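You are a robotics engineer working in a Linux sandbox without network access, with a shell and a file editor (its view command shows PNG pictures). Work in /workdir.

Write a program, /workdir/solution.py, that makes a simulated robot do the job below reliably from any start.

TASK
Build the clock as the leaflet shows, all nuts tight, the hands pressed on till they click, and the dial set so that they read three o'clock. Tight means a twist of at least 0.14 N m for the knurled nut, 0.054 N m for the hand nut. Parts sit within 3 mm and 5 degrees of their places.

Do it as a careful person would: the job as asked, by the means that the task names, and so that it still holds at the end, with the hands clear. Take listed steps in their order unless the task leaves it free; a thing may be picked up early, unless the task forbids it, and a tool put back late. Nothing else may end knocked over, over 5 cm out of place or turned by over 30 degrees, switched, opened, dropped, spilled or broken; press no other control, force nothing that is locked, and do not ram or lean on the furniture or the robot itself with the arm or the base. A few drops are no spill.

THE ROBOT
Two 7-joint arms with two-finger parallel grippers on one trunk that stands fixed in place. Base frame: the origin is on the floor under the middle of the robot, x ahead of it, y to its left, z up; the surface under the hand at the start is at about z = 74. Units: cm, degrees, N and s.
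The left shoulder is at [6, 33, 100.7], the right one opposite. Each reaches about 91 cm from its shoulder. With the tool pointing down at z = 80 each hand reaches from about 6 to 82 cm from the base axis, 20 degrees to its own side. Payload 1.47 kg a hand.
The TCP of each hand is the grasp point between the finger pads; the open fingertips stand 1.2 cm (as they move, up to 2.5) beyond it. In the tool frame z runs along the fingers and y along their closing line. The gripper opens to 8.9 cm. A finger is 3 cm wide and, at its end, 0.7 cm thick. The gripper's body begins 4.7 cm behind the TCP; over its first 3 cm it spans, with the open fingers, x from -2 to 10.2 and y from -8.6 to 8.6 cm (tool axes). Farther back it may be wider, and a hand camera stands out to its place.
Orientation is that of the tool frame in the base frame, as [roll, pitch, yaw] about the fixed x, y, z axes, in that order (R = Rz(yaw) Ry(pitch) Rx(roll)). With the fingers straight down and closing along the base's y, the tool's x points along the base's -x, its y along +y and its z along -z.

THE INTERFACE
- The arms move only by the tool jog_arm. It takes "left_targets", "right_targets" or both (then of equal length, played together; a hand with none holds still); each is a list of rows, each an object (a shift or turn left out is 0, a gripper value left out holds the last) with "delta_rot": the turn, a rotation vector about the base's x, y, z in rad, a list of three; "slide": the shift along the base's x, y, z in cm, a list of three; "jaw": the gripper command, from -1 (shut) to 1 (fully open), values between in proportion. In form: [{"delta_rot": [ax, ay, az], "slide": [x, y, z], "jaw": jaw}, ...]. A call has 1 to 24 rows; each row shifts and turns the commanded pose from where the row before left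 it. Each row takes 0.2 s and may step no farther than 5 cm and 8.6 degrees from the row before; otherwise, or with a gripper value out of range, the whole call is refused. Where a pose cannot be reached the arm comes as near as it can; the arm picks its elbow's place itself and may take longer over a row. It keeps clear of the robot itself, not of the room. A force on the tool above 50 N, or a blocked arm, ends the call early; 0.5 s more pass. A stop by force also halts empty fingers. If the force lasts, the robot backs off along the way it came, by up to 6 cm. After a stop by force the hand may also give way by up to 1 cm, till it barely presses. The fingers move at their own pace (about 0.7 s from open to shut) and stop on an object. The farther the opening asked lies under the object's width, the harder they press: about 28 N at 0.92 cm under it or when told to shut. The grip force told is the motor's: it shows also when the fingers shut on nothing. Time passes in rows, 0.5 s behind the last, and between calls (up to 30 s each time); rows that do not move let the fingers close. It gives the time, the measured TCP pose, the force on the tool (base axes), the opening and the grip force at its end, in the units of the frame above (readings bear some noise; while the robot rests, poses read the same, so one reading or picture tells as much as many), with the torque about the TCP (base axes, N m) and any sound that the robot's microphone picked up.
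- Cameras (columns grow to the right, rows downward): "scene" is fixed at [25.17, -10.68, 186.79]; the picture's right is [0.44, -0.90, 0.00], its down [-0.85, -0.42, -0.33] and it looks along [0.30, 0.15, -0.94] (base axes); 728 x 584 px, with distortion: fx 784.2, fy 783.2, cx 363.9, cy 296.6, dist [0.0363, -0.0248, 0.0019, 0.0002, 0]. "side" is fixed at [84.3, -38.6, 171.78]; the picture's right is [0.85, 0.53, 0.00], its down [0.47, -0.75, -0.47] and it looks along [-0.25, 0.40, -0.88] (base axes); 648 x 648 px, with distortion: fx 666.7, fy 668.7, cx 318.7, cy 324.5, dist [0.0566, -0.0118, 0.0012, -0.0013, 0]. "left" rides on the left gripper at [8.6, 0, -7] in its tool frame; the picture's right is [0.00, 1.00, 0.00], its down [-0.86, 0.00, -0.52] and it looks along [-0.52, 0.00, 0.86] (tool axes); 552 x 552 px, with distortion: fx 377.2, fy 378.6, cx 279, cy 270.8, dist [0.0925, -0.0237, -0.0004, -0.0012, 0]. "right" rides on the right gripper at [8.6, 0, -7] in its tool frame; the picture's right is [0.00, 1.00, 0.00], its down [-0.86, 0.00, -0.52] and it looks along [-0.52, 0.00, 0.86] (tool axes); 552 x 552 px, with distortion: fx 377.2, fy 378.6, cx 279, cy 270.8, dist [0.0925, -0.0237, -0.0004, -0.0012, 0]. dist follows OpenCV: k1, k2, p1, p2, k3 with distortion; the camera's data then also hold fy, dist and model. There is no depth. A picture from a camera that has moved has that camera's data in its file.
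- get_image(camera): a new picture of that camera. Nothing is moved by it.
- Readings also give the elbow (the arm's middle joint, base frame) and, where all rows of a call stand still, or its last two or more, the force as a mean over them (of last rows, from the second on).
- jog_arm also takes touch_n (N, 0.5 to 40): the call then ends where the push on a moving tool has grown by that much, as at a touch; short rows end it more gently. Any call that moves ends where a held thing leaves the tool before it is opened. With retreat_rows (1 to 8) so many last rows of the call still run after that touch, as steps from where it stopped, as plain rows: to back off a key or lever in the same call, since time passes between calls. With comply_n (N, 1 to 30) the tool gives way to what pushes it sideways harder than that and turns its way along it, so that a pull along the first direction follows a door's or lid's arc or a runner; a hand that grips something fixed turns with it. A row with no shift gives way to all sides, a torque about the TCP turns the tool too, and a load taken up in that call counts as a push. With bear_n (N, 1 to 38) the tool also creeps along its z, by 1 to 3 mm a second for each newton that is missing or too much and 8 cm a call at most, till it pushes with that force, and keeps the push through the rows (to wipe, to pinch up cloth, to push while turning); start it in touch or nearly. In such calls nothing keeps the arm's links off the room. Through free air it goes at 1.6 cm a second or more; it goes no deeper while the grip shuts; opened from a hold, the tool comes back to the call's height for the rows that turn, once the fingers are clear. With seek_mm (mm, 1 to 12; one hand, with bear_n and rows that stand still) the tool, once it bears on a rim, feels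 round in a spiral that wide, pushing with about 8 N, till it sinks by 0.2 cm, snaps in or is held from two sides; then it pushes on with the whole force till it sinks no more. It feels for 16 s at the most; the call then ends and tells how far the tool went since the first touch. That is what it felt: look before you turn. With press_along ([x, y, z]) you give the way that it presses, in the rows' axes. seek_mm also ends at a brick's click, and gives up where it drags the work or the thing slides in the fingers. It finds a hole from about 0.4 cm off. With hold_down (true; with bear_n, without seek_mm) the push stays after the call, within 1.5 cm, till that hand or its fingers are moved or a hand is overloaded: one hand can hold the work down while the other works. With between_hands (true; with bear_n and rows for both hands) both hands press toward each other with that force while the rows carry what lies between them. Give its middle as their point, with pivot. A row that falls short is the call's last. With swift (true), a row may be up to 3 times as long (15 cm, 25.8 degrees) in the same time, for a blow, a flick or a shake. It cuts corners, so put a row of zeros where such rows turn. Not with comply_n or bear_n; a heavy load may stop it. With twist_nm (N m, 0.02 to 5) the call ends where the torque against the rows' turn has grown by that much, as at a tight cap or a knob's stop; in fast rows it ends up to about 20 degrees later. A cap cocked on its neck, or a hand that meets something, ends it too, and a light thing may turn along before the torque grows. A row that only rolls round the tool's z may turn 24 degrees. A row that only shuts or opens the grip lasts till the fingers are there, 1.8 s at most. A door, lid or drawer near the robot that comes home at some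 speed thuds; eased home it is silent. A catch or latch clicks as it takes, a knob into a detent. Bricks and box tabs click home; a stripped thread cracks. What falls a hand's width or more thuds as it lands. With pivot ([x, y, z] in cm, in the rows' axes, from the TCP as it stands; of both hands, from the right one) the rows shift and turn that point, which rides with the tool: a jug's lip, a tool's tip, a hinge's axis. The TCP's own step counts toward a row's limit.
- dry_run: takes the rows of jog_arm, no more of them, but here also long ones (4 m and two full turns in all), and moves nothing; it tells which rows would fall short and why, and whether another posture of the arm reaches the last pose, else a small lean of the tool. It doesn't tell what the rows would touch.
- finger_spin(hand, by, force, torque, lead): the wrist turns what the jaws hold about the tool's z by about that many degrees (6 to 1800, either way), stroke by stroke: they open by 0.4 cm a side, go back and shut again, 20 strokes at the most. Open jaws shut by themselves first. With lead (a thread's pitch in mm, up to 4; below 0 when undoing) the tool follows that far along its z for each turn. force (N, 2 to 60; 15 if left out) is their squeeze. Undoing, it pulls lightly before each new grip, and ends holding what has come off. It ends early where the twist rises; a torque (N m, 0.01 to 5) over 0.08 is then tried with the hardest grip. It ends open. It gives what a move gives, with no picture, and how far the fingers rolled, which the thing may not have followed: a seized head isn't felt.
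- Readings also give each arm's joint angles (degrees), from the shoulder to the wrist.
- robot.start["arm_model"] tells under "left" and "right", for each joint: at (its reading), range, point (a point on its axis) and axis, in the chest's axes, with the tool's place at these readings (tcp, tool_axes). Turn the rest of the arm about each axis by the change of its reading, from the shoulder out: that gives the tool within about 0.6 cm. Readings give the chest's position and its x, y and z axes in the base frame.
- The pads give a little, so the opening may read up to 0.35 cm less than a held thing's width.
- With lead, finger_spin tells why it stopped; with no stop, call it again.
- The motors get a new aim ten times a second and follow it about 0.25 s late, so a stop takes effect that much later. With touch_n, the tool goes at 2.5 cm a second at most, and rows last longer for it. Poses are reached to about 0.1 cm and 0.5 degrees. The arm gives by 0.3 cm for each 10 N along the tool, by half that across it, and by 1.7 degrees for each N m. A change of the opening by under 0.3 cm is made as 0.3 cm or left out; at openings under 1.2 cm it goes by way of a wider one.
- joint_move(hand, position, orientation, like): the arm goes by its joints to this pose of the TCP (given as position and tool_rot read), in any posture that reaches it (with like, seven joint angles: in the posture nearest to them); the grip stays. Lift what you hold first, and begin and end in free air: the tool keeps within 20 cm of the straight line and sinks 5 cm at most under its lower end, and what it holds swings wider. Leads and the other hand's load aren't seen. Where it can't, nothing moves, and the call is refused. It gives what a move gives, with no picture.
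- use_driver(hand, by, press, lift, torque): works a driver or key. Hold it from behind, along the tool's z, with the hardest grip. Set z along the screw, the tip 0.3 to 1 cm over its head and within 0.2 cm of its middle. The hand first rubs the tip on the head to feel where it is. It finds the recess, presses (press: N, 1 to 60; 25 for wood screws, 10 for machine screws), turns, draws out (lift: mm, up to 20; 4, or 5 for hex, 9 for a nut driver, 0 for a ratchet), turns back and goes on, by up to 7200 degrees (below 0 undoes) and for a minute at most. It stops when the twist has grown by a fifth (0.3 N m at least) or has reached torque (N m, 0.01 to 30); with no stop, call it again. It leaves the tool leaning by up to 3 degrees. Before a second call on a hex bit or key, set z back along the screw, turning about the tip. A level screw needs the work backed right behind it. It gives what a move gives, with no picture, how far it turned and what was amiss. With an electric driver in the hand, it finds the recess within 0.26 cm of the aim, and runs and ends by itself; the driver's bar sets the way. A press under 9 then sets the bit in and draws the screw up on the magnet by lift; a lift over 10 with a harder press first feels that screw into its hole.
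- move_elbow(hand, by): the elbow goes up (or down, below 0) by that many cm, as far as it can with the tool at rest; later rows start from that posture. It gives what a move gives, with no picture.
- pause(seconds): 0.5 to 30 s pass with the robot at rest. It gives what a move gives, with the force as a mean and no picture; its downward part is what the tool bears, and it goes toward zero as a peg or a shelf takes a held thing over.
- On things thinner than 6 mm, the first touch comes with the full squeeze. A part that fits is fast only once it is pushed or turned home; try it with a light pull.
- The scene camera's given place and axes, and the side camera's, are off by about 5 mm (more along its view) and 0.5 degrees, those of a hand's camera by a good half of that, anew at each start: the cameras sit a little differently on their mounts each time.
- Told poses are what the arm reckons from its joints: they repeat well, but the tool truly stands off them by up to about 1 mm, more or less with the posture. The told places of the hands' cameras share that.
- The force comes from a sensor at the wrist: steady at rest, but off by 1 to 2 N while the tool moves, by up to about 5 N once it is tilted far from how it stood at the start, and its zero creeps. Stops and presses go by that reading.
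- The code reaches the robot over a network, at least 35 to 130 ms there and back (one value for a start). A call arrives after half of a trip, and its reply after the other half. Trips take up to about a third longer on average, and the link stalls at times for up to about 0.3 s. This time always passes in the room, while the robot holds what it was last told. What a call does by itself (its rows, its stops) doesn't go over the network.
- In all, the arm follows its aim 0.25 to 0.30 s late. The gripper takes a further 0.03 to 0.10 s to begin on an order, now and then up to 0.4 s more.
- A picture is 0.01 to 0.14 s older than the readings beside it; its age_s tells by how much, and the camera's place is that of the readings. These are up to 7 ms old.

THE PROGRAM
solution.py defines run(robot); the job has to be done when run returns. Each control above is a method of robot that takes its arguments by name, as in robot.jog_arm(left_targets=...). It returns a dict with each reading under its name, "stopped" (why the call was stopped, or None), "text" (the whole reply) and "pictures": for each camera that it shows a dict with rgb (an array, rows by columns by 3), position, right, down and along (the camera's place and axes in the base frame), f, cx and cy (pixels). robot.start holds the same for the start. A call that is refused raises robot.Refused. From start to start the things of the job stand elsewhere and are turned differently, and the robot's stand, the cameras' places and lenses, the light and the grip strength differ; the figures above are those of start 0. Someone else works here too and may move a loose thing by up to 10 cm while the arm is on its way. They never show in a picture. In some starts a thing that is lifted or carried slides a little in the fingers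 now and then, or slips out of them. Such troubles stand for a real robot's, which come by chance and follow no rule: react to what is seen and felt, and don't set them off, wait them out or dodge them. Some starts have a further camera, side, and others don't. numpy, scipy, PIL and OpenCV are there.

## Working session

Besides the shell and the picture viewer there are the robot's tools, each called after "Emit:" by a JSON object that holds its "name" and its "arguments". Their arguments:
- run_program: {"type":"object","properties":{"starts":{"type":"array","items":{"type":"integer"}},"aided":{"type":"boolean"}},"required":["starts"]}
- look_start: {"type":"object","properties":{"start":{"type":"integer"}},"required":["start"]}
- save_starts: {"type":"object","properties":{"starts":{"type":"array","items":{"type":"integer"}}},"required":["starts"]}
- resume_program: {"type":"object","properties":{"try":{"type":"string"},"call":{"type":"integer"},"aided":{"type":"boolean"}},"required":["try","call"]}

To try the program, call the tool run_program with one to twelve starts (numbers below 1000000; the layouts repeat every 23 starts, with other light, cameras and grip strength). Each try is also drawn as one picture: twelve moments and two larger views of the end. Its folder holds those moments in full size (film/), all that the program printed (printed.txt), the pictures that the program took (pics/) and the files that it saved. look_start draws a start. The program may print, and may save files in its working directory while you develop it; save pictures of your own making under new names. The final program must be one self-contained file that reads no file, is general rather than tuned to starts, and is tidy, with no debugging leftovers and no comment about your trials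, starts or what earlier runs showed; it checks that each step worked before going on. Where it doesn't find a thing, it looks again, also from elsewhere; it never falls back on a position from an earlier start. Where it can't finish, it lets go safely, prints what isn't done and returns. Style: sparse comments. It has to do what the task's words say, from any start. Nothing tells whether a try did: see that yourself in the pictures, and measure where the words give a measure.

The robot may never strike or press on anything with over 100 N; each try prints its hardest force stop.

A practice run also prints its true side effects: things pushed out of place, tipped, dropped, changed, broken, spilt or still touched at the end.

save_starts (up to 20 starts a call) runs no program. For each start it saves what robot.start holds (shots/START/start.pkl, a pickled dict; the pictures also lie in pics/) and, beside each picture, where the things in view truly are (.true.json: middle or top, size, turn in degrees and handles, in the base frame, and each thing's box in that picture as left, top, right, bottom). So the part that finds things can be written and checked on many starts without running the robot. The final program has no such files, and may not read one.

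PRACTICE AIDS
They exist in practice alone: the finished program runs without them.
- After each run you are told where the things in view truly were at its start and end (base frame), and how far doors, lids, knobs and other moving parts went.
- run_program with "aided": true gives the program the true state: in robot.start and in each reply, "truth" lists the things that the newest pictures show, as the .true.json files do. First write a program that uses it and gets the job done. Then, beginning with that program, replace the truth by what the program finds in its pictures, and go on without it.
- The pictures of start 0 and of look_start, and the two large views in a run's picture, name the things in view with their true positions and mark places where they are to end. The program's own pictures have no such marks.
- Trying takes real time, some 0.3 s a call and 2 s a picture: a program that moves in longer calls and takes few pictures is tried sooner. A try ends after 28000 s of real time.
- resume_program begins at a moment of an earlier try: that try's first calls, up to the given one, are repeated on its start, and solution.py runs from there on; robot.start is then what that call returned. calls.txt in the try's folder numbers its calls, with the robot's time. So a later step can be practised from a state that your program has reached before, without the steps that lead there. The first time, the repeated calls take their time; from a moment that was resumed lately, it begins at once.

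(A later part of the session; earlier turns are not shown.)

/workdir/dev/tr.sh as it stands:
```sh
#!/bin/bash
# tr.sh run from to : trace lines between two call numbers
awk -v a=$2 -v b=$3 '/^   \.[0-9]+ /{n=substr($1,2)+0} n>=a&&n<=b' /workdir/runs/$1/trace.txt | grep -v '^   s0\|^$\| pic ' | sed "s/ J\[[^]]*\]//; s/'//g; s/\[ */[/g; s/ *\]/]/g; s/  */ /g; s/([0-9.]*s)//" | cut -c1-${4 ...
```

Emit:
{"name": "run_program", "arguments": {"starts": [162,163,165,167,168,172,174,175,176,178,182,183], "aided": true}}

```text
start 162: the program ran to its end; ended at 803 s after 478 calls; force stops 0; side effects: none; picture: runs/028_start162/film.png
truly, at the start (base frame, cm): clock plinth middle [62.6, 3.5, 79.7], turned -90.0 degrees; spring barrel middle [64.7, 53.2, 76.1], turned -164.0 degrees; centre wheel middle [48.7, 11.7, 76.1], turned 92.0 degrees; copper wheel middle [76.8, 35.7, 76.1], turned -27.0 degrees; escape wheel middle [76.2, 12.9, 76.1], turned -38.0 degrees; clock anchor middle [50.4, -11.9, 76.1], turned 93.0 degrees; front plate middle [52.5, -42.1, 74.8], turned 143.0 degrees; chapter ring middle [68.5, -29.6, 75.5], turned -109.0 degrees; clock bell middle [44.2, 38.4, 75.4], turned -144.0 degrees; knurled nut middle [48.3, -3.5, 74.6], turned 8.0 degrees; knurled nut middle [78.3, -41.4, 74.6], turned 34.0 degrees; hour hand middle [76.3, 22.0, 74.5], turned -157.0 degrees; minute hand middle [46.3, 39.1, 74.5], turned -115.0 degrees; hand nut middle [75.8, -0.7, 74.5], turned 96.0 degrees; knurled nut middle [54.8, -38.1, 74.6], turned 64.0 degrees; plate rest middle [55.1, -23.5, 74.7], turned -90.0 degrees
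truly, at the end (base frame, cm): clock plinth middle [62.3, 3.6, 79.7], turned -90.0 degrees; spring barrel middle [60.8, 7.1, 78.6], turned 117.0 degrees; centre wheel middle [60.9, 3.6, 78.6], turned 13.0 degrees; copper wheel middle [58.9, 1.4, 78.6], turned 54.0 degrees; escape wheel middle [60.0, -1.1, 78.6], turned -88.0 degrees; clock anchor middle [62.4, -1.0, 78.6], turned -90.0 degrees; front plate middle [60.8, 3.6, 81.6], turned 90.0 degrees; chapter ring middle [60.9, 3.6, 82.1], turned -90.0 degrees; clock bell middle [66.8, 12.5, 79.5], turned 136.0 degrees; knurled nut middle [60.8, 11.4, 82.4], turned -31.0 degrees; knurled nut middle [66.8, 12.4, 81.6], turned 63.0 degrees; hour hand middle [60.8, 2.0, 83.0], turned -91.0 degrees; minute hand middle [63.2, 3.5, 84.0], turned -91.0 degrees; hand nut middle [60.8, 3.6, 85.6], turned 153.0 degrees; knurled nut middle [60.9, -4.2, 82.4], turned 144.0 degrees; wheel board middle [61.1, 31.0, 75.2], turned -90.0 degrees
[478] the clock is built
calls 478 pics 119 sim 803s cpu 69s mem 329MB

start 163: the program ran to its end; ended at 747 s after 436 calls; force stops 0; side effects: none; picture: runs/028_start163/film.png
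truly, at the start (base frame, cm): clock plinth middle [57.6, 3.5, 79.7], turned -90.0 degrees; spring barrel middle [68.9, 21.3, 76.1], turned -95.0 degrees; centre wheel middle [70.4, 43.7, 76.1], turned 28.0 degrees; copper wheel middle [42.9, -6.9, 76.1], turned -16.0 degrees; escape wheel middle [73.0, 36.4, 76.1], turned -153.0 degrees; clock anchor middle [66.9, 34.7, 76.1], turned -113.0 degrees; front plate middle [42.7, -38.4, 75.6], turned 116.0 degrees; chapter ring middle [68.4, -28.2, 75.5], turned -120.0 degrees; clock bell middle [39.2, 8.8, 74.9], turned -12.0 degrees; knurled nut middle [69.7, -5.3, 74.6], turned -21.0 degrees; knurled nut middle [42.5, 3.2, 74.6], turned 161.0 degrees; hour hand middle [45.9, 10.0, 74.5], turned -75.0 degrees; minute hand middle [39.7, 42.6, 74.5], turned 8.0 degrees; hand nut middle [65.1, -12.8, 74.5], turned -142.0 degrees; knurled nut middle [34.2, -10.5, 74.6], turned 5.0 degrees; plate rest middle [47.5, -28.1, 74.7], turned -104.0 degrees
truly, at the end (base frame, cm): clock plinth middle [57.5, 3.6, 79.7], turned -90.0 degrees; spring barrel middle [56.0, 7.1, 78.6], turned -147.0 degrees; centre wheel middle [56.0, 3.6, 78.6], turned 78.0 degrees; copper wheel middle [54.1, 1.4, 78.6], turned 35.0 degrees; escape wheel middle [55.1, -1.2, 78.6], turned 158.0 degrees; clock anchor middle [57.7, -1.1, 78.6], turned -89.0 degrees; front plate middle [56.0, 3.7, 81.6], turned 90.0 degrees; chapter ring middle [56.1, 3.7, 82.1], turned -90.0 degrees; clock bell middle [62.0, 12.4, 79.5], turned -131.0 degrees; knurled nut middle [61.9, 12.4, 81.6], turned -6.0 degrees; knurled nut middle [56.1, -4.2, 82.4], turned 162.0 degrees; hour hand middle [56.0, 2.0, 83.0], turned -91.0 degrees; minute hand middle [58.4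, 3.6, 84.0], turned -90.0 degrees; hand nut middle [56.0, 3.6, 85.6], turned -168.0 degrees; knurled nut middle [56.0, 11.4, 82.4], turned -27.0 degrees; plate rest middle [47.6, -28.0, 74.7], turned -104.0 degrees
truly, parts that move: casket lid turns from 0 (shut) to 100 (open) degrees: -0 at the start, -0 to -0 on the way, -0 at the end
[436] the clock is built
calls 436 pics 105 sim 747s cpu 51s mem 323MB

start 165: the program ran to its end; ended at 819 s after 487 calls; force stops 0; side effects: none; picture: runs/028_start165/film.png
truly, at the start (base frame, cm): clock plinth middle [63.7, -2.5, 79.7], turned -95.0 degrees; spring barrel middle [54.0, 39.4, 76.6], turned 108.0 degrees; centre wheel middle [74.7, 18.3, 76.1], turned -175.0 degrees; copper wheel middle [47.6, 0.4, 76.1], turned -84.0 degrees; escape wheel middle [74.9, 32.4, 76.1], turned -9.0 degrees; clock anchor middle [62.0, 16.2, 77.1], turned -121.0 degrees; front plate middle [67.2, -50.9, 74.8], turned 73.0 degrees; chapter ring middle [68.3, -26.5, 75.5], turned -113.0 degrees; clock bell middle [50.3, 9.5, 74.9], turned 22.0 degrees; knurled nut middle [65.3, 48.0, 74.6], turned 176.0 degrees; knurled nut middle [52.1, -15.2, 74.6], turned -124.0 degrees; hour hand middle [80.5, 28.2, 74.5], turned -121.0 degrees; minute hand middle [36.3, 10.9, 74.5], turned 154.0 degrees; hand nut middle [77.2, -15.6, 74.5], turned -103.0 degrees; knurled nut middle [63.7, -43.7, 74.6], turned -143.0 degrees; plate rest middle [55.1, -28.5, 74.7], turned -90.0 degrees
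truly, at the end (base frame, cm): clock plinth middle [63.5, -2.5, 79.7], turned -95.0 degrees; spring barrel middle [62.2, 1.1, 78.6], turned 42.0 degrees; centre wheel middle [62.0, -2.4, 78.6], turned -99.0 degrees; copper wheel middle [59.8, -4.4, 78.6], turned 6.0 degrees; escape wheel middle [60.7, -7.0, 78.6], turned -64.0 degrees; clock anchor middle [63.2, -7.1, 78.6], turned -94.0 degrees; front plate middle [62.0, -2.3, 81.6], turned 85.0 degrees; chapter ring middle [62.1, -2.3, 82.1], turned -95.0 degrees; clock bell middle [68.7, 5.9, 79.5], turned -3.0 degrees; knurled nut middle [68.7, 5.9, 81.6], turned 136.0 degrees; knurled nut middle [62.6, 5.4, 82.4], turned -80.0 degrees; hour hand middle [61.9, -3.9, 83.0], turned -94.0 degrees; minute hand middle [64.4, -2.6, 84.0], turned -95.0 degrees; hand nut middle [62.0, -2.4, 85.6], turned -49.0 degrees; knurled nut middle [61.3, -10.1, 82.4], turned -49.0 degrees; plate rest middle [55.1, -28.5, 74.7], turned -90.0 degrees
truly, parts that move: casket lid turns from 0 (shut) to 100 (open) degrees: -0 at the start, -0 to -0 on the way, -0 at the end
[487] the clock is built
calls 487 pics 121 sim 819s cpu 70s mem 327MB

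start 167: the program ran to its end; ended at 897 s after 542 calls; force stops 0; side effects: none; picture: runs/028_start167/film.png
truly, at the start (base frame, cm): clock plinth middle [46.3, 6.6, 79.7], turned -80.0 degrees; spring barrel middle [63.7, 58.0, 76.1], turned 1.0 degrees; centre wheel middle [60.9, 5.8, 76.1], turned -2.0 degrees; copper wheel middle [73.6, 30.4, 76.1], turned -9.0 degrees; escape wheel middle [43.2, 28.3, 76.1], turned -79.0 degrees; clock anchor middle [38.5, 39.2, 76.1], turned 94.0 degrees; front plate middle [50.4, -30.8, 75.8], turned 135.0 degrees; chapter ring middle [62.6, -20.5, 75.5], turned -91.0 degrees; clock bell middle [70.0, 11.0, 74.9], turned 100.0 degrees; knurled nut middle [72.4, 18.6, 74.6], turned -34.0 degrees; knurled nut middle [60.7, -9.4, 74.6], turned -91.0 degrees; hour hand middle [78.9, 44.3, 74.5], turned -143.0 degrees; minute hand middle [79.5, 37.4, 74.5], turned 152.0 degrees; hand nut middle [73.2, -19.0, 74.5], turned -50.0 degrees; knurled nut middle [60.7, -1.1, 74.6], turned 92.0 degrees; plate rest middle [41.9, -23.6, 74.7], turned -70.0 degrees
truly, at the end (base frame, cm): clock plinth middle [46.0, 6.7, 79.7], turned -78.0 degrees; spring barrel middle [43.9, 9.8, 78.6], turned -78.0 degrees; centre wheel middle [44.6, 6.4, 78.6], turned -70.0 degrees; copper wheel middle [43.1, 3.8, 78.6], turned 44.0 degrees; escape wheel middle [44.7, 1.6, 78.6], turned -128.0 degrees; clock anchor middle [47.0, 2.1, 78.6], turned -78.0 degrees; front plate middle [44.6, 6.4, 81.6], turned 101.0 degrees; chapter ring middle [44.6, 6.5, 82.1], turned -79.0 degrees; clock bell middle [48.6, 16.2, 79.5], turned 21.0 degrees; knurled nut middle [43.0, 14.0, 82.4], turned -33.0 degrees; knurled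 nut middle [48.6, 16.3, 81.6], turned 179.0 degrees; hour hand middle [44.9, 4.9, 83.0], turned -79.0 degrees; minute hand middle [46.9, 6.9, 84.0], turned -78.0 degrees; hand nut middle [44.6, 6.4, 85.6], turned -34.0 degrees; knurled nut middle [46.2, -1.2, 82.4], turned 153.0 degrees; wheel board middle [56.1, 36.0, 75.2], turned -90.0 degrees
truly, parts that move: casket lid turns from 0 (shut) to 100 (open) degrees: -0 at the start, -0 to -0 on the way, -0 at the end
[542] the clock is built
calls 542 pics 138 sim 897s cpu 79s mem 315MB

start 168: the program ran to its end; ended at 1429 s after 772 calls; force stops 0; side effects: none; picture: runs/028_start168/film.png
truly, at the start (base frame, cm): clock plinth middle [65.1, -11.1, 79.7], turned -63.0 degrees; spring barrel middle [61.5, 15.2, 77.1], turned 0.0 degrees; centre wheel middle [78.0, 19.0, 76.1], turned 174.0 degrees; copper wheel middle [56.0, 33.4, 76.1], turned 136.0 degrees; escape wheel middle [65.1, 29.3, 76.1], turned 123.0 degrees; clock anchor middle [75.6, 28.7, 76.1], turned 176.0 degrees; front plate middle [45.7, -35.2, 75.6], turned -15.0 degrees; chapter ring middle [68.6, -40.0, 75.5], turned -104.0 degrees; clock bell middle [47.6, 1.9, 74.9], turned 0.0 degrees; knurled nut middle [90.3, 18.1, 74.6], turned -101.0 degrees; knurled nut middle [50.0, -22.4, 74.6], turned -30.0 degrees; hour hand middle [77.2, 34.4, 74.5], turned 137.0 degrees; minute hand middle [37.1, 14.2, 74.5], turned 3.0 degrees; hand nut middle [76.9, -28.5, 74.5], turned -116.0 degrees; knurled nut middle [84.5, -40.4, 74.6], turned 2.0 degrees; plate rest middle [53.3, -38.1, 74.7], turned -76.0 degrees
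truly, at the end (base frame, cm): clock plinth middle [64.9, -11.1, 79.7], turned -63.0 degrees; spring barrel middle [62.0, -8.7, 78.6], turned -24.0 degrees; centre wheel middle [63.6, -11.8, 78.6], turned 103.0 degrees; copper wheel middle [62.8, -14.6, 78.6], turned 82.0 degrees; escape wheel middle [64.9, -16.4, 78.6], turned -153.0 degrees; clock anchor middle [67.1, -15.3, 78.6], turned -63.0 degrees; front plate middle [63.6, -11.8, 81.6], turned 117.0 degrees; chapter ring middle [63.7, -11.8, 82.1], turned -63.0 degrees; clock bell middle [65.1, -1.3, 79.5], turned -63.0 degrees; knurled nut middle [65.0, -1.3, 81.6], turned 135.0 degrees; knurled nut middle [67.1, -18.8, 82.4], turned 55.0 degrees; hour hand middle [64.3, -13.2, 83.0], turned -64.0 degrees; minute hand middle [65.8, -10.7, 84.0], turned -63.0 degrees; hand nut middle [63.6, -11.8, 85.6], turned -91.0 degrees; knurled nut middle [60.1, -4.8, 82.4], turned -133.0 degrees; plate rest middle [53.3, -38.1, 74.7], turned -76.0 degrees
truly, parts that move: casket lid turns from 0 (shut) to 100 (open) degrees: -0 at the start, -0 to -0 on the way, -0 at the end
[772] the clock is built
calls 772 pics 204 sim 1429s cpu 174s mem 321MB

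start 172: the program ran to its end; ended at 889 s after 530 calls; force stops 0; side effects: none; picture: runs/028_start172/film.png
truly, at the start (base frame, cm): clock plinth middle [63.8, -4.0, 79.7], turned 178.0 degrees; spring barrel middle [40.1, 4.6, 76.1], turned 163.0 degrees; centre wheel middle [76.9, 45.4, 76.1], turned -71.0 degrees; copper wheel middle [62.8, 11.6, 75.7], turned -157.0 degrees; escape wheel middle [61.5, 19.7, 77.1], turned -176.0 degrees; clock anchor middle [77.6, 10.4, 76.1], turned -103.0 degrees; front plate middle [61.3, -37.2, 75.7], turned 46.0 degrees; chapter ring middle [73.5, -23.8, 75.5], turned -86.0 degrees; clock bell middle [89.9, 31.8, 74.9], turned -61.0 degrees; knurled nut middle [52.1, 7.9, 74.6], turned -48.0 degrees; knurled nut middle [45.8, -7.3, 74.6], turned -104.0 degrees; hour hand middle [78.5, 30.7, 74.5], turned -165.0 degrees; minute hand middle [40.9, 14.7, 74.5], turned 146.0 degrees; hand nut middle [56.7, -15.1, 74.5], turned 172.0 degrees; knurled nut middle [62.1, -42.7, 74.6], turned -156.0 degrees; plate rest middle [60.2, -26.5, 74.7], turned -72.0 degrees
truly, at the end (base frame, cm): clock plinth middle [60.9, -5.9, 79.7], turned -177.0 degrees; spring barrel middle [64.4, -4.3, 78.6], turned 127.0 degrees; centre wheel middle [60.9, -4.4, 78.6], turned -110.0 degrees; copper wheel middle [58.6, -2.5, 78.6], turned -173.0 degrees; escape wheel middle [56.1, -3.7, 78.6], turned -124.0 degrees; clock anchor middle [56.2, -6.2, 78.6], turned -177.0 degrees; front plate middle [60.9, -4.4, 81.6], turned 3.0 degrees; chapter ring middle [60.9, -4.4, 82.1], turned -177.0 degrees; clock bell middle [70.0, -10.0, 79.5], turned 22.0 degrees; knurled nut middle [53.0, -4.8, 82.4], turned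 -91.0 degrees; knurled nut middle [69.9, -10.0, 81.6], turned -151.0 degrees; hour hand middle [59.3, -4.5, 83.0], turned -177.0 degrees; minute hand middle [61.0, -6.8, 84.0], turned -176.0 degrees; hand nut middle [60.8, -4.4, 85.6], turned 176.0 degrees; knurled nut middle [68.6, -4.0, 82.4], turned 9.0 degrees; plate rest middle [60.2, -26.5, 74.7], turned -72.0 degrees
truly, parts that move: casket lid turns from 0 (shut) to 100 (open) degrees: -0 at the start, -0 to -0 on the way, -0 at the end
[530] the clock is built
calls 530 pics 127 sim 889s cpu 81s mem 324MB

start 174: the program ran to its end; ended at 1300 s after 725 calls; force stops 0; side effects: none; picture: runs/028_start174/film.png
truly, at the start (base frame, cm): clock plinth middle [62.2, -9.2, 79.7], turned -14.0 degrees; spring barrel middle [34.8, 27.8, 76.8], turned -91.0 degrees; centre wheel middle [63.1, 46.4, 76.1], turned 170.0 degrees; copper wheel middle [70.9, 10.0, 75.6], turned 139.0 degrees; escape wheel middle [53.1, 6.9, 76.1], turned -154.0 degrees; clock anchor middle [39.4, 9.1, 74.9], turned -18.0 degrees; front plate middle [57.9, -44.9, 75.4], turned -160.0 degrees; chapter ring middle [66.9, -29.3, 75.5], turned -91.0 degrees; clock bell middle [66.4, 21.1, 74.9], turned 93.0 degrees; knurled nut middle [71.6, 6.7, 74.6], turned 53.0 degrees; knurled nut middle [35.3, -24.7, 74.6], turned 23.0 degrees; hour hand middle [55.6, 41.9, 74.5], turned 99.0 degrees; minute hand middle [61.3, 27.0, 74.5], turned 6.0 degrees; hand nut middle [57.1, -32.4, 74.5], turned 163.0 degrees; knurled nut middle [60.8, -47.3, 74.7], turned -167.0 degrees; plate rest middle [50.1, -28.5, 74.7], turned -90.0 degrees
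truly, at the end (base frame, cm): clock plinth middle [62.0, -9.1, 79.7], turned -14.0 degrees; spring barrel middle [58.2, -9.7, 78.6], turned 85.0 degrees; centre wheel middle [61.6, -10.6, 78.6], turned 150.0 degrees; copper wheel middle [63.3, -13.1, 78.6], turned 80.0 degrees; escape wheel middle [65.9, -12.6, 78.6], turned -178.0 degrees; clock anchor middle [66.5, -10.2, 78.6], turned -14.0 degrees; front plate middle [61.6, -10.5, 81.6], turned -14.0 degrees; chapter ring middle [61.6, -10.5, 82.1], turned -14.0 degrees; clock bell middle [54.5, -2.7, 79.5], turned 31.0 degrees; knurled nut middle [54.1, -8.6, 82.4], turned 104.0 degrees; knurled nut middle [69.2, -12.5, 82.4], turned 138.0 degrees; hour hand middle [63.1, -11.0, 83.0], turned -15.0 degrees; minute hand middle [62.3, -8.2, 84.0], turned -15.0 degrees; hand nut middle [61.6, -10.6, 85.6], turned -172.0 degrees; knurled nut middle [54.6, -2.6, 81.6], turned 129.0 degrees; wheel board middle [45.6, 24.9, 75.2], turned -69.0 degrees
truly, parts that move: casket lid turns from 0 (shut) to 100 (open) degrees: -0 at the start, -0 to -0 on the way, -0 at the end
[725] the clock is built
calls 725 pics 179 sim 1300s cpu 182s mem 330MB

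start 175: the program ran to its end; ended at 1059 s after 599 calls; force stops 0; side effects: none; picture: runs/028_start175/film.png
truly, at the start (base frame, cm): clock plinth middle [55.8, -0.9, 79.7], turned -107.0 degrees; spring barrel middle [83.5, 30.2, 76.1], turned 16.0 degrees; centre wheel middle [69.3, 18.0, 76.1], turned -161.0 degrees; copper wheel middle [29.3, 11.5, 76.1], turned -178.0 degrees; escape wheel middle [40.2, 8.3, 76.1], turned 110.0 degrees; clock anchor middle [76.6, 31.5, 75.1], turned -164.0 degrees; front plate middle [38.1, -35.3, 75.7], turned 170.0 degrees; chapter ring middle [62.7, -29.9, 75.5], turned -103.0 degrees; clock bell middle [69.7, 41.5, 74.9], turned 129.0 degrees; knurled nut middle [71.0, 29.3, 74.6], turned -123.0 degrees; knurled nut middle [68.5, -19.4, 74.6], turned -164.0 degrees; hour hand middle [70.6, 11.9, 74.5], turned -82.0 degrees; minute hand middle [75.2, 34.0, 74.5], turned 101.0 degrees; hand nut middle [71.1, -4.9, 74.5], turned 105.0 degrees; knurled nut middle [43.1, -42.5, 74.6], turned -45.0 degrees; plate rest middle [47.1, -28.7, 74.7], turned -113.0 degrees
truly, at the end (base frame, cm): clock plinth middle [55.5, -1.1, 79.7], turned -107.0 degrees; spring barrel middle [55.0, 2.7, 78.6], turned -59.0 degrees; centre wheel middle [54.0, -0.6, 78.6], turned -68.0 degrees; copper wheel middle [51.5, -2.2, 78.6], turned -173.0 degrees; escape wheel middle [51.9, -4.9, 78.6], turned 173.0 degrees; clock anchor middle [54.3, -5.6, 78.6], turned -108.0 degrees; front plate middle [54.1, -0.6, 81.6], turned -107.0 degrees; chapter ring middle [54.2, -0.6, 82.1], turned -107.0 degrees; clock bell middle [62.4, 6.1, 79.5], turned 92.0 degrees; knurled nut middle [51.8, -8.1, 82.4],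 turned -99.0 degrees; knurled nut middle [56.3, 6.8, 82.4], turned 79.0 degrees; hour hand middle [53.6, -2.2, 83.0], turned -106.0 degrees; minute hand middle [56.4, -1.4, 84.0], turned -107.0 degrees; hand nut middle [54.1, -0.7, 85.6], turned 68.0 degrees; knurled nut middle [62.3, 6.1, 81.6], turned -63.0 degrees; plate rest middle [47.1, -28.7, 74.7], turned -113.0 degrees
truly, parts that move: casket lid turns from 0 (shut) to 100 (open) degrees: -0 at the start, -0 to -0 on the way, -0 at the end
[599] the clock is built
calls 599 pics 155 sim 1059s cpu 137s mem 323MB

start 176: the program ran to its end; ended at 1179 s after 676 calls; force stops 0; side effects: none; picture: runs/028_start176/film.png
truly, at the start (base frame, cm): clock plinth middle [52.5, -16.3, 79.7], turned 1.0 degrees; spring barrel middle [78.4, 21.0, 76.1], turned -148.0 degrees; centre wheel middle [44.2, 12.6, 77.1], turned -92.0 degrees; copper wheel middle [75.8, -3.1, 76.1], turned -141.0 degrees; escape wheel middle [74.3, -17.5, 76.1], turned -33.0 degrees; clock anchor middle [57.0, -3.3, 76.1], turned -175.0 degrees; front plate middle [60.4, -52.0, 75.5], turned 176.0 degrees; chapter ring middle [67.9, -39.9, 75.5], turned -110.0 degrees; clock bell middle [54.9, 27.1, 75.9], turned 63.0 degrees; knurled nut middle [68.7, -13.8, 74.6], turned 79.0 degrees; knurled nut middle [62.6, -55.1, 74.7], turned -12.0 degrees; hour hand middle [49.2, -3.9, 74.5], turned -17.0 degrees; minute hand middle [69.5, -7.8, 74.5], turned 177.0 degrees; hand nut middle [78.1, 6.5, 74.5], turned -31.0 degrees; knurled nut middle [58.4, -28.4, 74.6], turned 54.0 degrees; plate rest middle [55.1, -38.5, 74.7], turned -90.0 degrees
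truly, at the end (base frame, cm): clock plinth middle [52.5, -16.5, 79.7], turned 0.0 degrees; spring barrel middle [49.0, -18.0, 78.6], turned -130.0 degrees; centre wheel middle [52.5, -18.0, 78.6], turned -78.0 degrees; copper wheel middle [54.7, -20.0, 78.6], turned -96.0 degrees; escape wheel middle [57.2, -18.9, 78.6], turned -21.0 degrees; clock anchor middle [57.1, -16.4, 78.6], turned 0.0 degrees; front plate middle [52.5, -17.9, 81.6], turned -180.0 degrees; chapter ring middle [52.5, -17.9, 82.1], turned 0.0 degrees; clock bell middle [43.7, -12.0, 79.5], turned 32.0 degrees; knurled nut middle [60.3, -18.0, 82.4], turned 171.0 degrees; knurled nut middle [43.7, -12.0, 81.6], turned -82.0 degrees; hour hand middle [54.0, -18.0, 83.0], turned -1.0 degrees; minute hand middle [52.4, -15.6, 84.0], turned 2.0 degrees; hand nut middle [52.5, -18.0, 85.6], turned 78.0 degrees; knurled nut middle [44.7, -18.0, 82.4], turned 147.0 degrees; plate rest middle [55.1, -38.5, 74.7], turned -90.0 degrees
truly, parts that move: casket lid turns from 0 (shut) to 100 (open) degrees: -0 at the start, -0 to -0 on the way, -0 at the end
[676] the clock is built
calls 676 pics 187 sim 1179s cpu 160s mem 322MB

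start 178: the program ran to its end; ended at 965 s after 563 calls; force stops 0; side effects: none; picture: runs/028_start178/film.png
truly, at the start (base frame, cm): clock plinth middle [61.4, -8.5, 79.7], turned -64.0 degrees; spring barrel middle [81.8, 23.4, 76.1], turned 94.0 degrees; centre wheel middle [34.0, 14.5, 76.1], turned -24.0 degrees; copper wheel middle [69.6, 13.2, 76.1], turned -86.0 degrees; escape wheel middle [41.5, 2.0, 76.1], turned 26.0 degrees; clock anchor middle [79.4, 37.1, 76.1], turned -145.0 degrees; front plate middle [45.7, -36.9, 76.1], turned -98.0 degrees; chapter ring middle [64.8, -30.8, 75.5], turned -95.0 degrees; clock bell middle [60.4, 20.4, 75.9], turned 45.0 degrees; knurled nut middle [72.7, 21.2, 74.6], turned 149.0 degrees; knurled nut middle [56.4, -46.1, 74.6], turned 63.0 degrees; hour hand middle [42.4, 13.2, 74.5], turned 73.0 degrees; minute hand middle [47.0, 40.6, 74.5], turned 36.0 degrees; hand nut middle [42.0, -14.7, 74.5], turned 163.0 degrees; knurled nut middle [72.8, -45.4, 74.6], turned 84.0 degrees; wheel board middle [56.8, 22.8, 75.2], turned -88.0 degrees
truly, at the end (base frame, cm): clock plinth middle [61.2, -8.3, 79.7], turned -64.0 degrees; spring barrel middle [58.3, -5.9, 78.6], turned 49.0 degrees; centre wheel middle [59.9, -9.0, 78.6], turned 9.0 degrees; copper wheel middle [59.0, -11.9, 78.6], turned -121.0 degrees; escape wheel middle [61.1, -13.6, 78.6], turned -47.0 degrees; clock anchor middle [63.4, -12.5, 78.6], turned -65.0 degrees; front plate middle [59.9, -8.9, 81.6], turned -64.0 degrees; chapter ring middle [59.9, -8.9, 82.1], turned -64.0 degrees; clock bell middle [61.3, 1.6, 79.5], turned -8.0 degrees; knurled nut middle [56.4, -2.0, 82.4], turned 109.0 degrees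; knurled nut middle [60.6, -1.8, 77.1], turned -130.0 degrees; hour hand middle [60.5, -10.4, 83.0], turned -64.0 degrees; minute hand middle [62.0, -7.9, 84.0], turned -63.0 degrees; hand nut middle [59.9, -9.0, 85.6], turned -161.0 degrees; knurled nut middle [63.3, -16.0, 82.4], turned -164.0 degrees; plate rest middle [45.3, -33.0, 74.7], turned -79.0 degrees
truly, parts that move: casket lid turns from 0 (shut) to 100 (open) degrees: -0 at the start, -0 to -0 on the way, -0 at the end
[563] the clock is built
calls 563 pics 142 sim 965s cpu 71s mem 307MB

start 182: the program ran to its end; ended at 825 s after 488 calls; force stops 0; side effects: none; picture: runs/028_start182/film.png
truly, at the start (base frame, cm): clock plinth middle [54.1, -8.9, 79.7], turned 13.0 degrees; spring barrel middle [84.7, 9.5, 76.1], turned -88.0 degrees; centre wheel middle [80.4, 2.4, 76.1], turned -178.0 degrees; copper wheel middle [72.9, -15.7, 76.1], turned -44.0 degrees; escape wheel middle [69.5, 24.5, 77.1], turned -15.0 degrees; clock anchor middle [51.1, 8.3, 76.1], turned -65.0 degrees; front plate middle [47.3, -52.1, 75.8], turned -94.0 degrees; chapter ring middle [63.8, -35.3, 75.5], turned -102.0 degrees; clock bell middle [60.5, 26.7, 75.6], turned 97.0 degrees; knurled nut middle [34.1, -4.5, 74.6], turned 144.0 degrees; knurled nut middle [73.8, -53.6, 74.6], turned -64.0 degrees; hour hand middle [42.5, 13.3, 74.5], turned -22.0 degrees; minute hand middle [80.8, 32.6, 74.5], turned -68.0 degrees; hand nut middle [50.9, -21.6, 74.5], turned -25.0 degrees; plate rest middle [50.5, -38.4, 74.7], turned -97.0 degrees; wheel board middle [63.7, 15.0, 75.2], turned -80.0 degrees
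truly, at the end (base frame, cm): clock plinth middle [53.8, -8.7, 79.7], turned 14.0 degrees; spring barrel middle [50.8, -11.0, 78.6], turned 87.0 degrees; centre wheel middle [54.2, -10.1, 78.6], turned -113.0 degrees; copper wheel middle [56.8, -11.6, 78.6], turned -58.0 degrees; escape wheel middle [59.0, -9.9, 78.6], turned -130.0 degrees; clock anchor middle [58.3, -7.5, 78.6], turned 13.0 degrees; front plate middle [54.1, -10.2, 81.6], turned 14.0 degrees; chapter ring middle [54.1, -10.1, 82.1], turned 14.0 degrees; clock bell middle [44.2, -6.5, 79.5], turned 91.0 degrees; knurled nut middle [61.7, -8.3, 82.4], turned 41.0 degrees; knurled nut middle [46.6, -12.0, 82.4], turned -31.0 degrees; hour hand middle [55.7, -9.8, 83.0], turned 14.0 degrees; minute hand middle [53.5, -7.8, 84.0], turned 15.0 degrees; hand nut middle [54.2, -10.1, 85.6], turned -18.0 degrees; knurled nut middle [44.2, -6.5, 81.6], turned 158.0 degrees; plate rest middle [50.5, -38.4, 74.7], turned -97.0 degrees
truly, parts that move: casket lid turns from 0 (shut) to 100 (open) degrees: -0 at the start, -0 to -0 on the way, -0 at the end
[488] the clock is built
calls 488 pics 121 sim 825s cpu 64s mem 318MB

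start 183: the program ran to its end; ended at 1234 s after 674 calls; force stops 0; side effects: none; picture: runs/028_start183/film.png
truly, at the start (base frame, cm): clock plinth middle [58.6, 4.7, 79.7], turned -82.0 degrees; spring barrel middle [72.1, 33.2, 76.1], turned -160.0 degrees; centre wheel middle [60.8, 23.5, 77.1], turned -106.0 degrees; copper wheel middle [31.3, 14.2, 76.1], turned 124.0 degrees; escape wheel middle [70.0, 21.8, 76.1], turned -165.0 degrees; clock anchor middle [43.0, 13.2, 76.1], turned 96.0 degrees; front plate middle [51.5, -23.4, 76.0], turned -32.0 degrees; chapter ring middle [67.2, -23.9, 75.5], turned -86.0 degrees; clock bell middle [67.2, 51.5, 74.9], turned -124.0 degrees; knurled nut middle [41.1, 4.3, 74.6], turned 30.0 degrees; knurled nut middle [41.8, -2.7, 74.6], turned 145.0 degrees; hour hand middle [40.1, 43.8, 74.5], turned 172.0 degrees; minute hand middle [54.2, 48.9, 74.5], turned -146.0 degrees; hand nut middle [73.7, 6.5, 74.5], turned -102.0 degrees; knurled nut middle [56.0, -38.1, 74.6], turned 153.0 degrees; wheel board middle [56.1, 31.0, 75.2], turned -90.0 degrees
truly, at the end (base frame, cm): clock plinth middle [58.3, 4.9, 79.7], turned -82.0 degrees; spring barrel middle [56.4, 8.2, 78.6], turned 138.0 degrees; centre wheel middle [56.9, 4.7, 78.6], turned -18.0 degrees; copper wheel middle [55.1, 2.2, 78.6], turned 42.0 degrees; escape wheel middle [56.6, -0.1, 78.6], turned 143.0 degrees; clock anchor middle [59.1, 0.2, 78.6], turned -83.0 degrees; front plate middle [56.9, 4.7, 81.6], turned -82.0 degrees; chapter ring middle [57.0, 4.7, 82.1], turned -82.0 degrees; clock bell middle [61.7, 14.1, 79.5], turned -136.0 degrees; knurled nut middle [55.8, 12.4, 82.4], turned -2.0 degrees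; knurled nut middle [57.9, -3.1, 82.4], turned 173.0 degrees; hour hand middle [57.0, 3.1, 83.0], turned -83.0 degrees; minute hand middle [59.2, 5.0, 84.0], turned -83.0 degrees; hand nut middle [56.9, 4.7, 85.6], turned -72.0 degrees; knurled nut middle [61.6, 14.2, 81.6], turned 67.0 degrees; wheel board middle [56.1, 31.0, 75.2], turned -90.0 degrees
truly, parts that move: casket lid turns from 0 (shut) to 100 (open) degrees: -0 at the start, -0 to -0 on the way, -0 at the end
[674] the clock is built
calls 674 pics 183 sim 1234s cpu 183s mem 324MB
```

```bash
cd /workdir/dev; python3 sb.py '028*' 1 | cut -c1-230; grep -n '^===' ../runs/028_start178/trace.txt | cut -c1-60 | tail -9
```

```text
028_start162
028_start163
028_start165
028_start167
028_start168
   copper: miss@101 gone@151 still@217
028_start172
028_start174
   copper: nopin@144 SLIP@197
028_start175
028_start176
   anchor: miss@177 SLIP@242
   knurle: gone@412 SLIP@453
028_start178
028_start182
028_start183
16 0
311:=== knurled nut (call 213, 373s, cpu 34)
356:=== knurled nut (call 241, 416s, cpu 36)
400:=== bell (call 269, 472s, cpu 38)
442:=== knurled nut (call 296, 517s, cpu 40)
493:=== chapter ring (call 329, 588s, cpu 42)
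633:=== chapter ring (call 431, 758s, cpu 63)
671:=== hour hand (call 456, 796s, cpu 65)
722:=== minute hand (call 494, 858s, cpu 67)
774:=== hand nut (call 533, 922s, cpu 70)
```

```bash
cd /workdir/dev; ./tr.sh 028_start178 303 432 190 | grep -v "joint [lr]0"; grep -A12 '^survey' ../runs/028_start178/trace.txt | tail -8 | cut -c1-150
```

```text
track: True s0.68 knurled nut at [56.57 -46.12 74.] y0 t0 | err [0.17 -0.02 0.] y0.0 true tilt 0 foot 74.0
 .304 529s jog_a r2 p[56.53 -46.11 80.18] F[0.2 0.1 0.] w3.68 
 .305 532s jog_a r9 {touch_n: 7} p[56.48 -46.19 76.76] F[0. -0.1 0.2] w3.68 
 .306 533s jog_a r1 p[56.48 -46.19 76.78] F[-0.1 -0.2 0.4] w2.20 
gauge: s0.70 inhand [0.01 -0. 2.72] lean 0.0 knurled nut at [56.57 -46.16 74.03] y0 t0 | err [0.17 0.04 0.03] y0.0 true tilt 0 foot 74.0
 .308 535s jog_a r6 {touch_n: 8} p[56.47 -46.17 79.77] F[0. -0.1 -0.4] w2.20 
 .309 538s jog_a r13 p[47.33 -18.58 80.07] F[0.1 -0.2 -0.5] w2.20 
 .310 541s jog_a r12 p[61.31 1.56 89.3] F[0.1 -0.1 0.1] w2.20 
 .311 542s jog_a r2 p[61.32 1.56 89.28] F[-0.1 -0.1 -0.1] w2.20 
recheck: slid 0.00 knurled nut at [61.41 1.6 86.52] y26 t0 | err [0.21 0.1 0.02] y0.0 true tilt 0 foot 86.5
track_plinth: s0.41 plinth at [61.52 -8.31 73.94] y-63 t0 | err [0.32 -0.01 -0.01] y1.0 true tilt 0 foot 74.0
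 .313 544s jog_a r2 p[61.45 1.55 89.39] F[0. -0.1 -0.4] w2.20 
 .314 546s jog_a r7 {touch_n: 6} p[61.43 1.55 85.2] F[-0.1 -0.1 -0.1] w2.20 
recheck: slid 0.00 knurled nut at [61.52 1.61 82.48] y27 t0 | err [0.22 0.11 0.08] y0.0 true tilt 0 foot 82.4
track_plinth: s0.55 plinth at [61.82 -8.88 74.04] y-63 t0 | err [0.62 -0.58 0.09] y0.7 true tilt 0 foot 74.0
 .316 548s jog_a r6 p[61.84 0.99 84.71] F[-0.2 -0.1 -0.1] w2.20 
 .317 551s jog_a r8 {comply_n: 2, bear_n: 4} p[61.9 1.01 84.48] F[-0.7 0. 2.8] w2.20 
 .318 553s jog_a r7 {comply_n: 2, bear_n: 4} p[61.88 0.99 84.48] F[-1.4 -0.2 4.8] w2.20 
recheck: slid 0.00 knurled nut at [61.94 1.06 81.73] y27 t0 | err [0.25 0.06 0.03] y0.0 true tilt 0 foot 81.7
 .320 570s jog_a r3 {seek_mm: 3, bear_n: 4} p[61.51 0.67 84.17] F[-1.3 -0.9 4.1] w2.20 
 {the right tool went since the first touch: [-0.33, -0.31, -0.31]}
 .321 571s jog_a r5 {comply_n: 2, bear_n: 4} p[61.47 0.66 84.17] F[1.1 -0.2 2.4] w2.20 
recheck: slid 0.00 knurled nut at [61.57 0.75 81.41] y28 t0 | err [0.27 0.15 0.01] y0.0 true tilt 0 foot 81.4
 .323 582s jog_a r3 {seek_mm: 3, bear_n: 4} p[61.21 0.6 84.13] F[-0.4 0.1 0.9] w2.15 STOP stopped in row 3 (right hand): it sank and bears again, or is held from two sides; the commanded pos
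 {the right tool went since the first touch: [-0.28, -0.07, -0.04], stopped in row 3 (right hand): it sank and bears again, or is held from two sides; the commanded pose is now the measured 
 .324 584s jog_a r5 {comply_n: 2, bear_n: 4} p[61.28 0.63 84.12] F[-1.2 -0.7 3.5] w2.15 
recheck: slid 0.00 knurled nut at [61.3 0.71 81.37] y30 t6 | err [0.15 0.07 -0.03] y0.0 true tilt 2 foot 81.3
lower: True dz 0.31 off [-0.59 -0.31]
 .326 585s jog_a r1 p[61.28 0.6 83.88] F[0. -0.2 0.2] w3.07 
 .327 587s jog_a r5 p[61.22 0.58 85.95] F[0.1 0. 0.] w3.07 
 .328 588s jog_a r4 p[61.24 0.63 90.27] F[0.1 0. -0.1] w4.47 
inspect: None
## fitted the knurled nut
=== chapter ring (call 329, 588s, cpu 42)
plan_pick: cost 0.9 right direct True w2.6+1.5 pitch 0 lean 0
 .330 591s jog_a r6 p[60.59 0.17 97.07] F[0.2 0.1 0.] w4.47 
 .332 595s jog_a r6 p[60.99 -32.84 88.4] F[0. 0. 0.1] w8.87 
 .333 599s jog_a r17 p[60.99 -32.83 88.47] F[-0.1 0.1 0.1] w8.87 
 .335 603s jog_a r17 p[60.96 -32.79 88.42] F[-0.1 0. 0.] w8.87 
track: True s0.65 chapter ring at [64.91 -30.81 75.4] y-94 t0 | err [0.11 -0.01 0.05] y0.6 true tilt 0 foot 75.4
 .337 605s jog_a r5 p[60.75 -32.92 82.04] F[-0.1 -0.1 0.] w4.12 
track: True s0.65 chapter ring at [64.91 -30.79 75.4] y-94 t0 | err [0.11 0.01 0.05] y0.7 true tilt 0 foot 75.4
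 .339 607s jog_a r2 p[60.7 -32.81 81.03] F[-0.2 -0.1 0.] w4.12 
 .340 609s jog_a r9 {touch_n: 7} p[60.76 -32.81 77.47] F[0. -0.3 0.2] w4.12 
 .341 610s jog_a r1 p[60.76 -32.81 77.5] F[-0.1 0. 0.3] w2.61 
gauge: s0.59 inhand [-0.06 -4.57 2.06] lean 0.0 chapter ring at [64.91 -30.73 75.4] y-95 t0 | err [0.11 0.07 -0.05] y0.5 true tilt 0 foot 75.4
 .343 613s jog_a r6 {touch_n: 8} p[60.72 -32.82 80.5] F[-0.1 -0.1 -0.4] w2.61 
 .344 614s jog_a r3 p[60.75 -32.81 82.76] F[0.1 0.1 -0.6] w2.61 
 .345 616s jog_a r10 p[57.34 -13.75 89.23] F[0.1 -0.3 -0.6] w2.61 
 .346 618s jog_a r2 p[57.37 -13.76 88.87] F[0. -0.1 -0.5] w2.61 
recheck: slid 0.00 chapter ring at [59.86 -9.83 86.76] y-63 t0 | err [0.06 0.07 0.01] y0.9 true tilt 0 foot 86.7
track_plinth: s0.29 plinth at [61.77 -9.11 73.97] y-63 t0 | err [0.57 -0.81 0.02] y0.7 true tilt 0 foot 74.0
 .348 619s jog_a r2 p[57.91 -13.74 88.73] F[-0.1 0. -0.7] w2.61 
 .349 621s jog_a r6 {touch_n: 6} p[57.91 -13.76 85.39] F[0.1 0. -0.4] w2.61 
recheck: slid 0.00 chapter ring at [60.42 -9.85 83.29] y-63 t0 | err [0.02 0.05 0.04] y0.8 true tilt 0 foot 83.3
track_plinth: s0.30 plinth at [61.83 -9.21 73.98] y-63 t0 | err [0.63 -0.91 0.03] y0.8 true tilt 0 foot 74.0
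 .351 623s jog_a r4 p[58.05 -13.74 85.05] F[0.5 0.7 1.7] w2.61 
 .352 625s jog_a r9 {comply_n: 2, bear_n: 3} p[57.98 -13.74 85.05] F[0.9 0.1 2.5] w2.61 
recheck: slid 0.00 chapter ring at [60.52 -9.83 83.] y-63 t0 | err [0.02 0.07 0.05] y0.9 true tilt 1 foot 82.9
 .354 631s jog_a r23 {comply_n: 2.5, bear_n: 3} p[58.05 -13.83 85.] F[0.5 -0.9 2.6] w2.61 
 .355 633s jog_a r8 {comply_n: 2, bear_n: 3} p[58. -13.78 85.] F[0.6 -0.6 2.5] w2.61 
recheck: slid 0.00 chapter ring at [60.57 -9.86 82.96] y-63 t0 | err [0.07 0.14 0.01] y0.7 true tilt 1 foot 82.8
 .357 637s jog_a r16 {comply_n: 2, pivot: [2.5, 3.9, -2.0], bear_n: 3} p[57.91 -13.75 85.] F[-1.4 0.5 3.] w2.61 
 .358 639s jog_a r8 {comply_n: 2, bear_n: 3} p[57.92 -13.75 84.99] F[-0.7 0.3 2.6] w2.61 
recheck: slid 0.00 chapter ring at [60.46 -9.87 82.92] y-63 t0 | err [0.06 0.03 -0.03] y1.6 true tilt 1 foot 82.8
 .360 645s jog_a r23 {comply_n: 2.5, bear_n: 3} p[58. -13.85 84.98] F[0.3 -0.9 2.5] w2.61 
 .361 647s jog_a r8 {comply_n: 2, bear_n: 3} p[57.95 -13.73 84.95] F[-0.2 -0.7 2.6] w2.61 
recheck: slid 0.00 chapter ring at [60.5 -9.85 82.87] y-64 t0 | err [0.1 0.05 0.02] y1.5 true tilt 2 foot 82.6
 .363 651s jog_a r16 {comply_n: 2, pivot: [2.5, 3.8, -2.1], bear_n: 3} p[57.93 -13.72 84.95] F[-1.1 0.6 3.] w2.61 
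 .364 653s jog_a r8 {comply_n: 2, bear_n: 3} p[57.92 -13.73 84.95] F[-0.2 0.3 2.4] w2.61 
recheck: slid 0.15 chapter ring at [60.46 -9.86 82.97] y-63 t0 | err [0.06 0.04 0.12] y1.5 true tilt 2 foot 82.6
lower: False dz 0.99 off [-0.03 0.03]
 .366 654s jog_a r1 p[57.99 -13.74 84.98] F[-0.4 0.2 0.7] w2.61 
 .367 656s jog_a r4 {touch_n: 8, comply_n: 2} p[58.01 -13.68 85.61] F[-0.2 0. -0.8] w2.61 
 .368 657s jog_a r3 p[57.98 -13.7 88.61] F[0.1 0.1 -0.8] w2.61 
recheck: slid 0.15 chapter ring at [60.5 -9.82 86.63] y-63 t1 | err [0.1 0.09 0.08] y1.5 true tilt 2 foot 86.3
track_plinth: s0.30 plinth at [61.82 -9.16 74.] y-63 t0 | err [0.62 -0.86 0.05] y0.6 true tilt 0 foot 74.0
 .370 658s jog_a r2 p[57.98 -13.72 88.58] F[0.1 0.2 -0.8] w2.61 
 .371 660s jog_a r6 {touch_n: 6} p[57.94 -13.71 85.24] F[0. 0. -0.4] w2.61 
recheck: slid 0.15 chapter ring at [60.44 -9.82 83.3] y-63 t0 | err [0.04 0.08 0.15] y1.5 true tilt 2 foot 83.0
track_plinth: s0.29 plinth at [61.83 -9.21 73.97] y-63 t0 | err [0.63 -0.91 0.02] y0.7 true tilt 0 foot 74.0
 .373 662s jog_a r4 p[58.08 -13.77 84.86] F[-1. 0.2 2.7] w2.61 
 .374 665s jog_a r9 {comply_n: 2, bear_n: 3} p[58.09 -13.77 84.86] F[-0.8 -0.1 2.5] w2.61 
recheck: slid 0.20 chapter ring at [60.65 -9.84 83.02] y-63 t1 | err [0.05 0.06 0.17] y1.0 true tilt 3 foot 82.5
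 .376 670s jog_a r23 {comply_n: 2.5, bear_n: 3} p[58.04 -13.84 84.75] F[0.7 -1. 2.4] w2.61 
 .377 672s jog_a r8 {comply_n: 2, bear_n: 3} p[58.02 -13.8 84.74] F[-0.2 -1. 2.4] w2.61 
recheck: slid 0.35 chapter ring at [60.54 -9.86 83.04] y-63 t1 | err [0.04 0.14 0.19] y1.0 true tilt 4 foot 82.3
 .379 677s jog_a r16 {comply_n: 2, pivot: [2.5, 3.9, -1.7], bear_n: 3} p[57.96 -13.74 84.77] F[-1. -0.8 3.4] w2.61 
 .380 679s jog_a r9 {comply_n: 2, bear_n: 3} p[58. -13.77 84.77] F[-1.1 0. 2.6] w2.61 
recheck: slid 0.37 chapter ring at [60.49 -9.88 83.02] y-63 t0 | err [0.09 0.12 0.27] y0.9 true tilt 4 foot 82.2
 .382 684s jog_a r23 {comply_n: 2.5, bear_n: 3} p[58.07 -13.89 84.77] F[0.8 -1.2 2.5] w2.61 
 .383 687s jog_a r9 {comply_n: 2, bear_n: 3} p[58.05 -13.88 84.77] F[0.7 -0.9 2.4] w2.61 
recheck: slid 0.40 chapter ring at [60.55 -9.95 83.05] y-63 t0 | err [0.05 0.05 0.3] y1.0 true tilt 4 foot 82.3
 .385 691s jog_a r16 {comply_n: 2, pivot: [2.4, 3.9, -1.7], bear_n: 3} p[57.95 -13.75 84.74] F[0.5 -0.4 2.3] w2.61 
 .386 693s jog_a r9 {comply_n: 2, bear_n: 3} p[57.96 -13.76 84.73] F[0.1 -0.2 2.5] w2.61 
recheck: slid 0.40 chapter ring at [60.48 -9.88 82.99] y-63 t1 | err [0.08 0.12 0.24] y0.7 true tilt 4 foot 82.2
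lower: False dz 1.02 off [-0.01 -0.]
 .388 694s jog_a r1 p[57.95 -13.77 84.74] F[-0.1 -0.2 0.9] w2.61 
 .389 696s jog_a r4 {touch_n: 8, comply_n: 2} p[58.06 -13.69 85.38] F[-0.1 0. -0.8] w2.61 
 .390 697s jog_a r3 p[58.09 -13.72 88.38] F[-0.1 0.1 -0.8] w2.61 
## setback: the chapter ring does not go onto its pin
 .391 698s jog_a r2 p[58. -13.69 89.22] F[-0.1 0.1 -0.7] w2.61 
 .392 701s jog_a r11 p[37.12 -7.2 80.49] F[0.1 0.4 -0.6] w2.61 
 .393 702s jog_a r2 p[37.17 -7.21 80.51] F[0.1 0.3 -0.7] w2.61 
 .394 704s jog_a r5 {touch_n: 5} p[37.14 -7.22 78.72] F[0. 0.5 -0.7] w2.61 
 .395 707s jog_a r11 {touch_n: 3.5} p[37.22 -7.2 77.42] F[0.3 0.7 0.] w2.61 
 .396 708s jog_a r1 p[37.19 -7.21 77.4] F[0. 0.6 -0.1] w4.09 
 .397 710s jog_a r6 p[38.15 -7.76 80.36] F[-0.1 0.5 -0.2] w4.09 
 .398 712s jog_a r10 p[38.09 -7.73 97.04] F[0.2 0.4 -0.3] w4.09 
 .400 716s jog_a l1 p[38.23 42.98 99.6] F[0.4 -0.5 -0.1] w8.87 
 .413 728s jog_a r1 p[38.21 -46.98 99.54] F[-0.6 -0.2 -0.9] w8.87 
survey: 
track_plinth: s0.39 plinth at [61.48 -8.25 74.] y-63 t0 | err [0.28 0.05 0.05] y0.5 true tilt 0 foot 74.0
track_plinth: s0.35 plinth at [61.37 -8.22 74.04] y-63 t0 | err [0.17 0.08 0.09] y0.9 true tilt 0 foot 74.0
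track_plinth: s0.41 plinth at [61.39 -8.29 73.97] y-63 t0 | err [0.19 0.01 0.02] y0.8 true tilt 0 foot 74.0
search_clock: s0.44 chapter ring at [73.98 -13.12 81.08] y-26 t75 | err [35.52 -10.22 7.02] y34.3 true tilt 0 foot 74.0
=== chapter ring (call 431, 758s, cpu 63)
plan_pick: cost 0.7 right direct True w2.6+1.5 pitch 0 lean 0
   s0.79 minute hand at [48.31 38.59 74.  ] y36 t0 | err [-0.06 -0.11  0.  ] y0.0 true tilt 0 foot 74.0
   s0.75 hand nut at [ 42.32 -14.8   74.  ] y0 t0 | err [ 0.32 -0.1   0.04] y0.0 true tilt 0 foot 74.0
   .426 753s joint r0  p[56.8   0.13 95.51] F[-0.7 -0.5 -0.8] w8.87 J[36, 12, 1, 113, -34, 34, 62]  
   .427 pic right
track_plinth(0.1s): s0.39 plinth at [61.48 -8.25 74.  ] y-63 t0 | err [0.28 0.05 0.05] y0.5 true tilt 0 foot 74.0
   .428 756s joint r0  p[ 52.33 -10.95  95.52] F[-0.4  0.  -0.8] w8.87 J[30, -5, -2, 135, -34, 26, 56]  
   .429 pic right
track_plinth(0.1s): s0.35 plinth at [61.37 -8.22 74.04] y-63 t0 | err [0.17 0.08 0.09] y0.9 true tilt 0 foot 74.0
```

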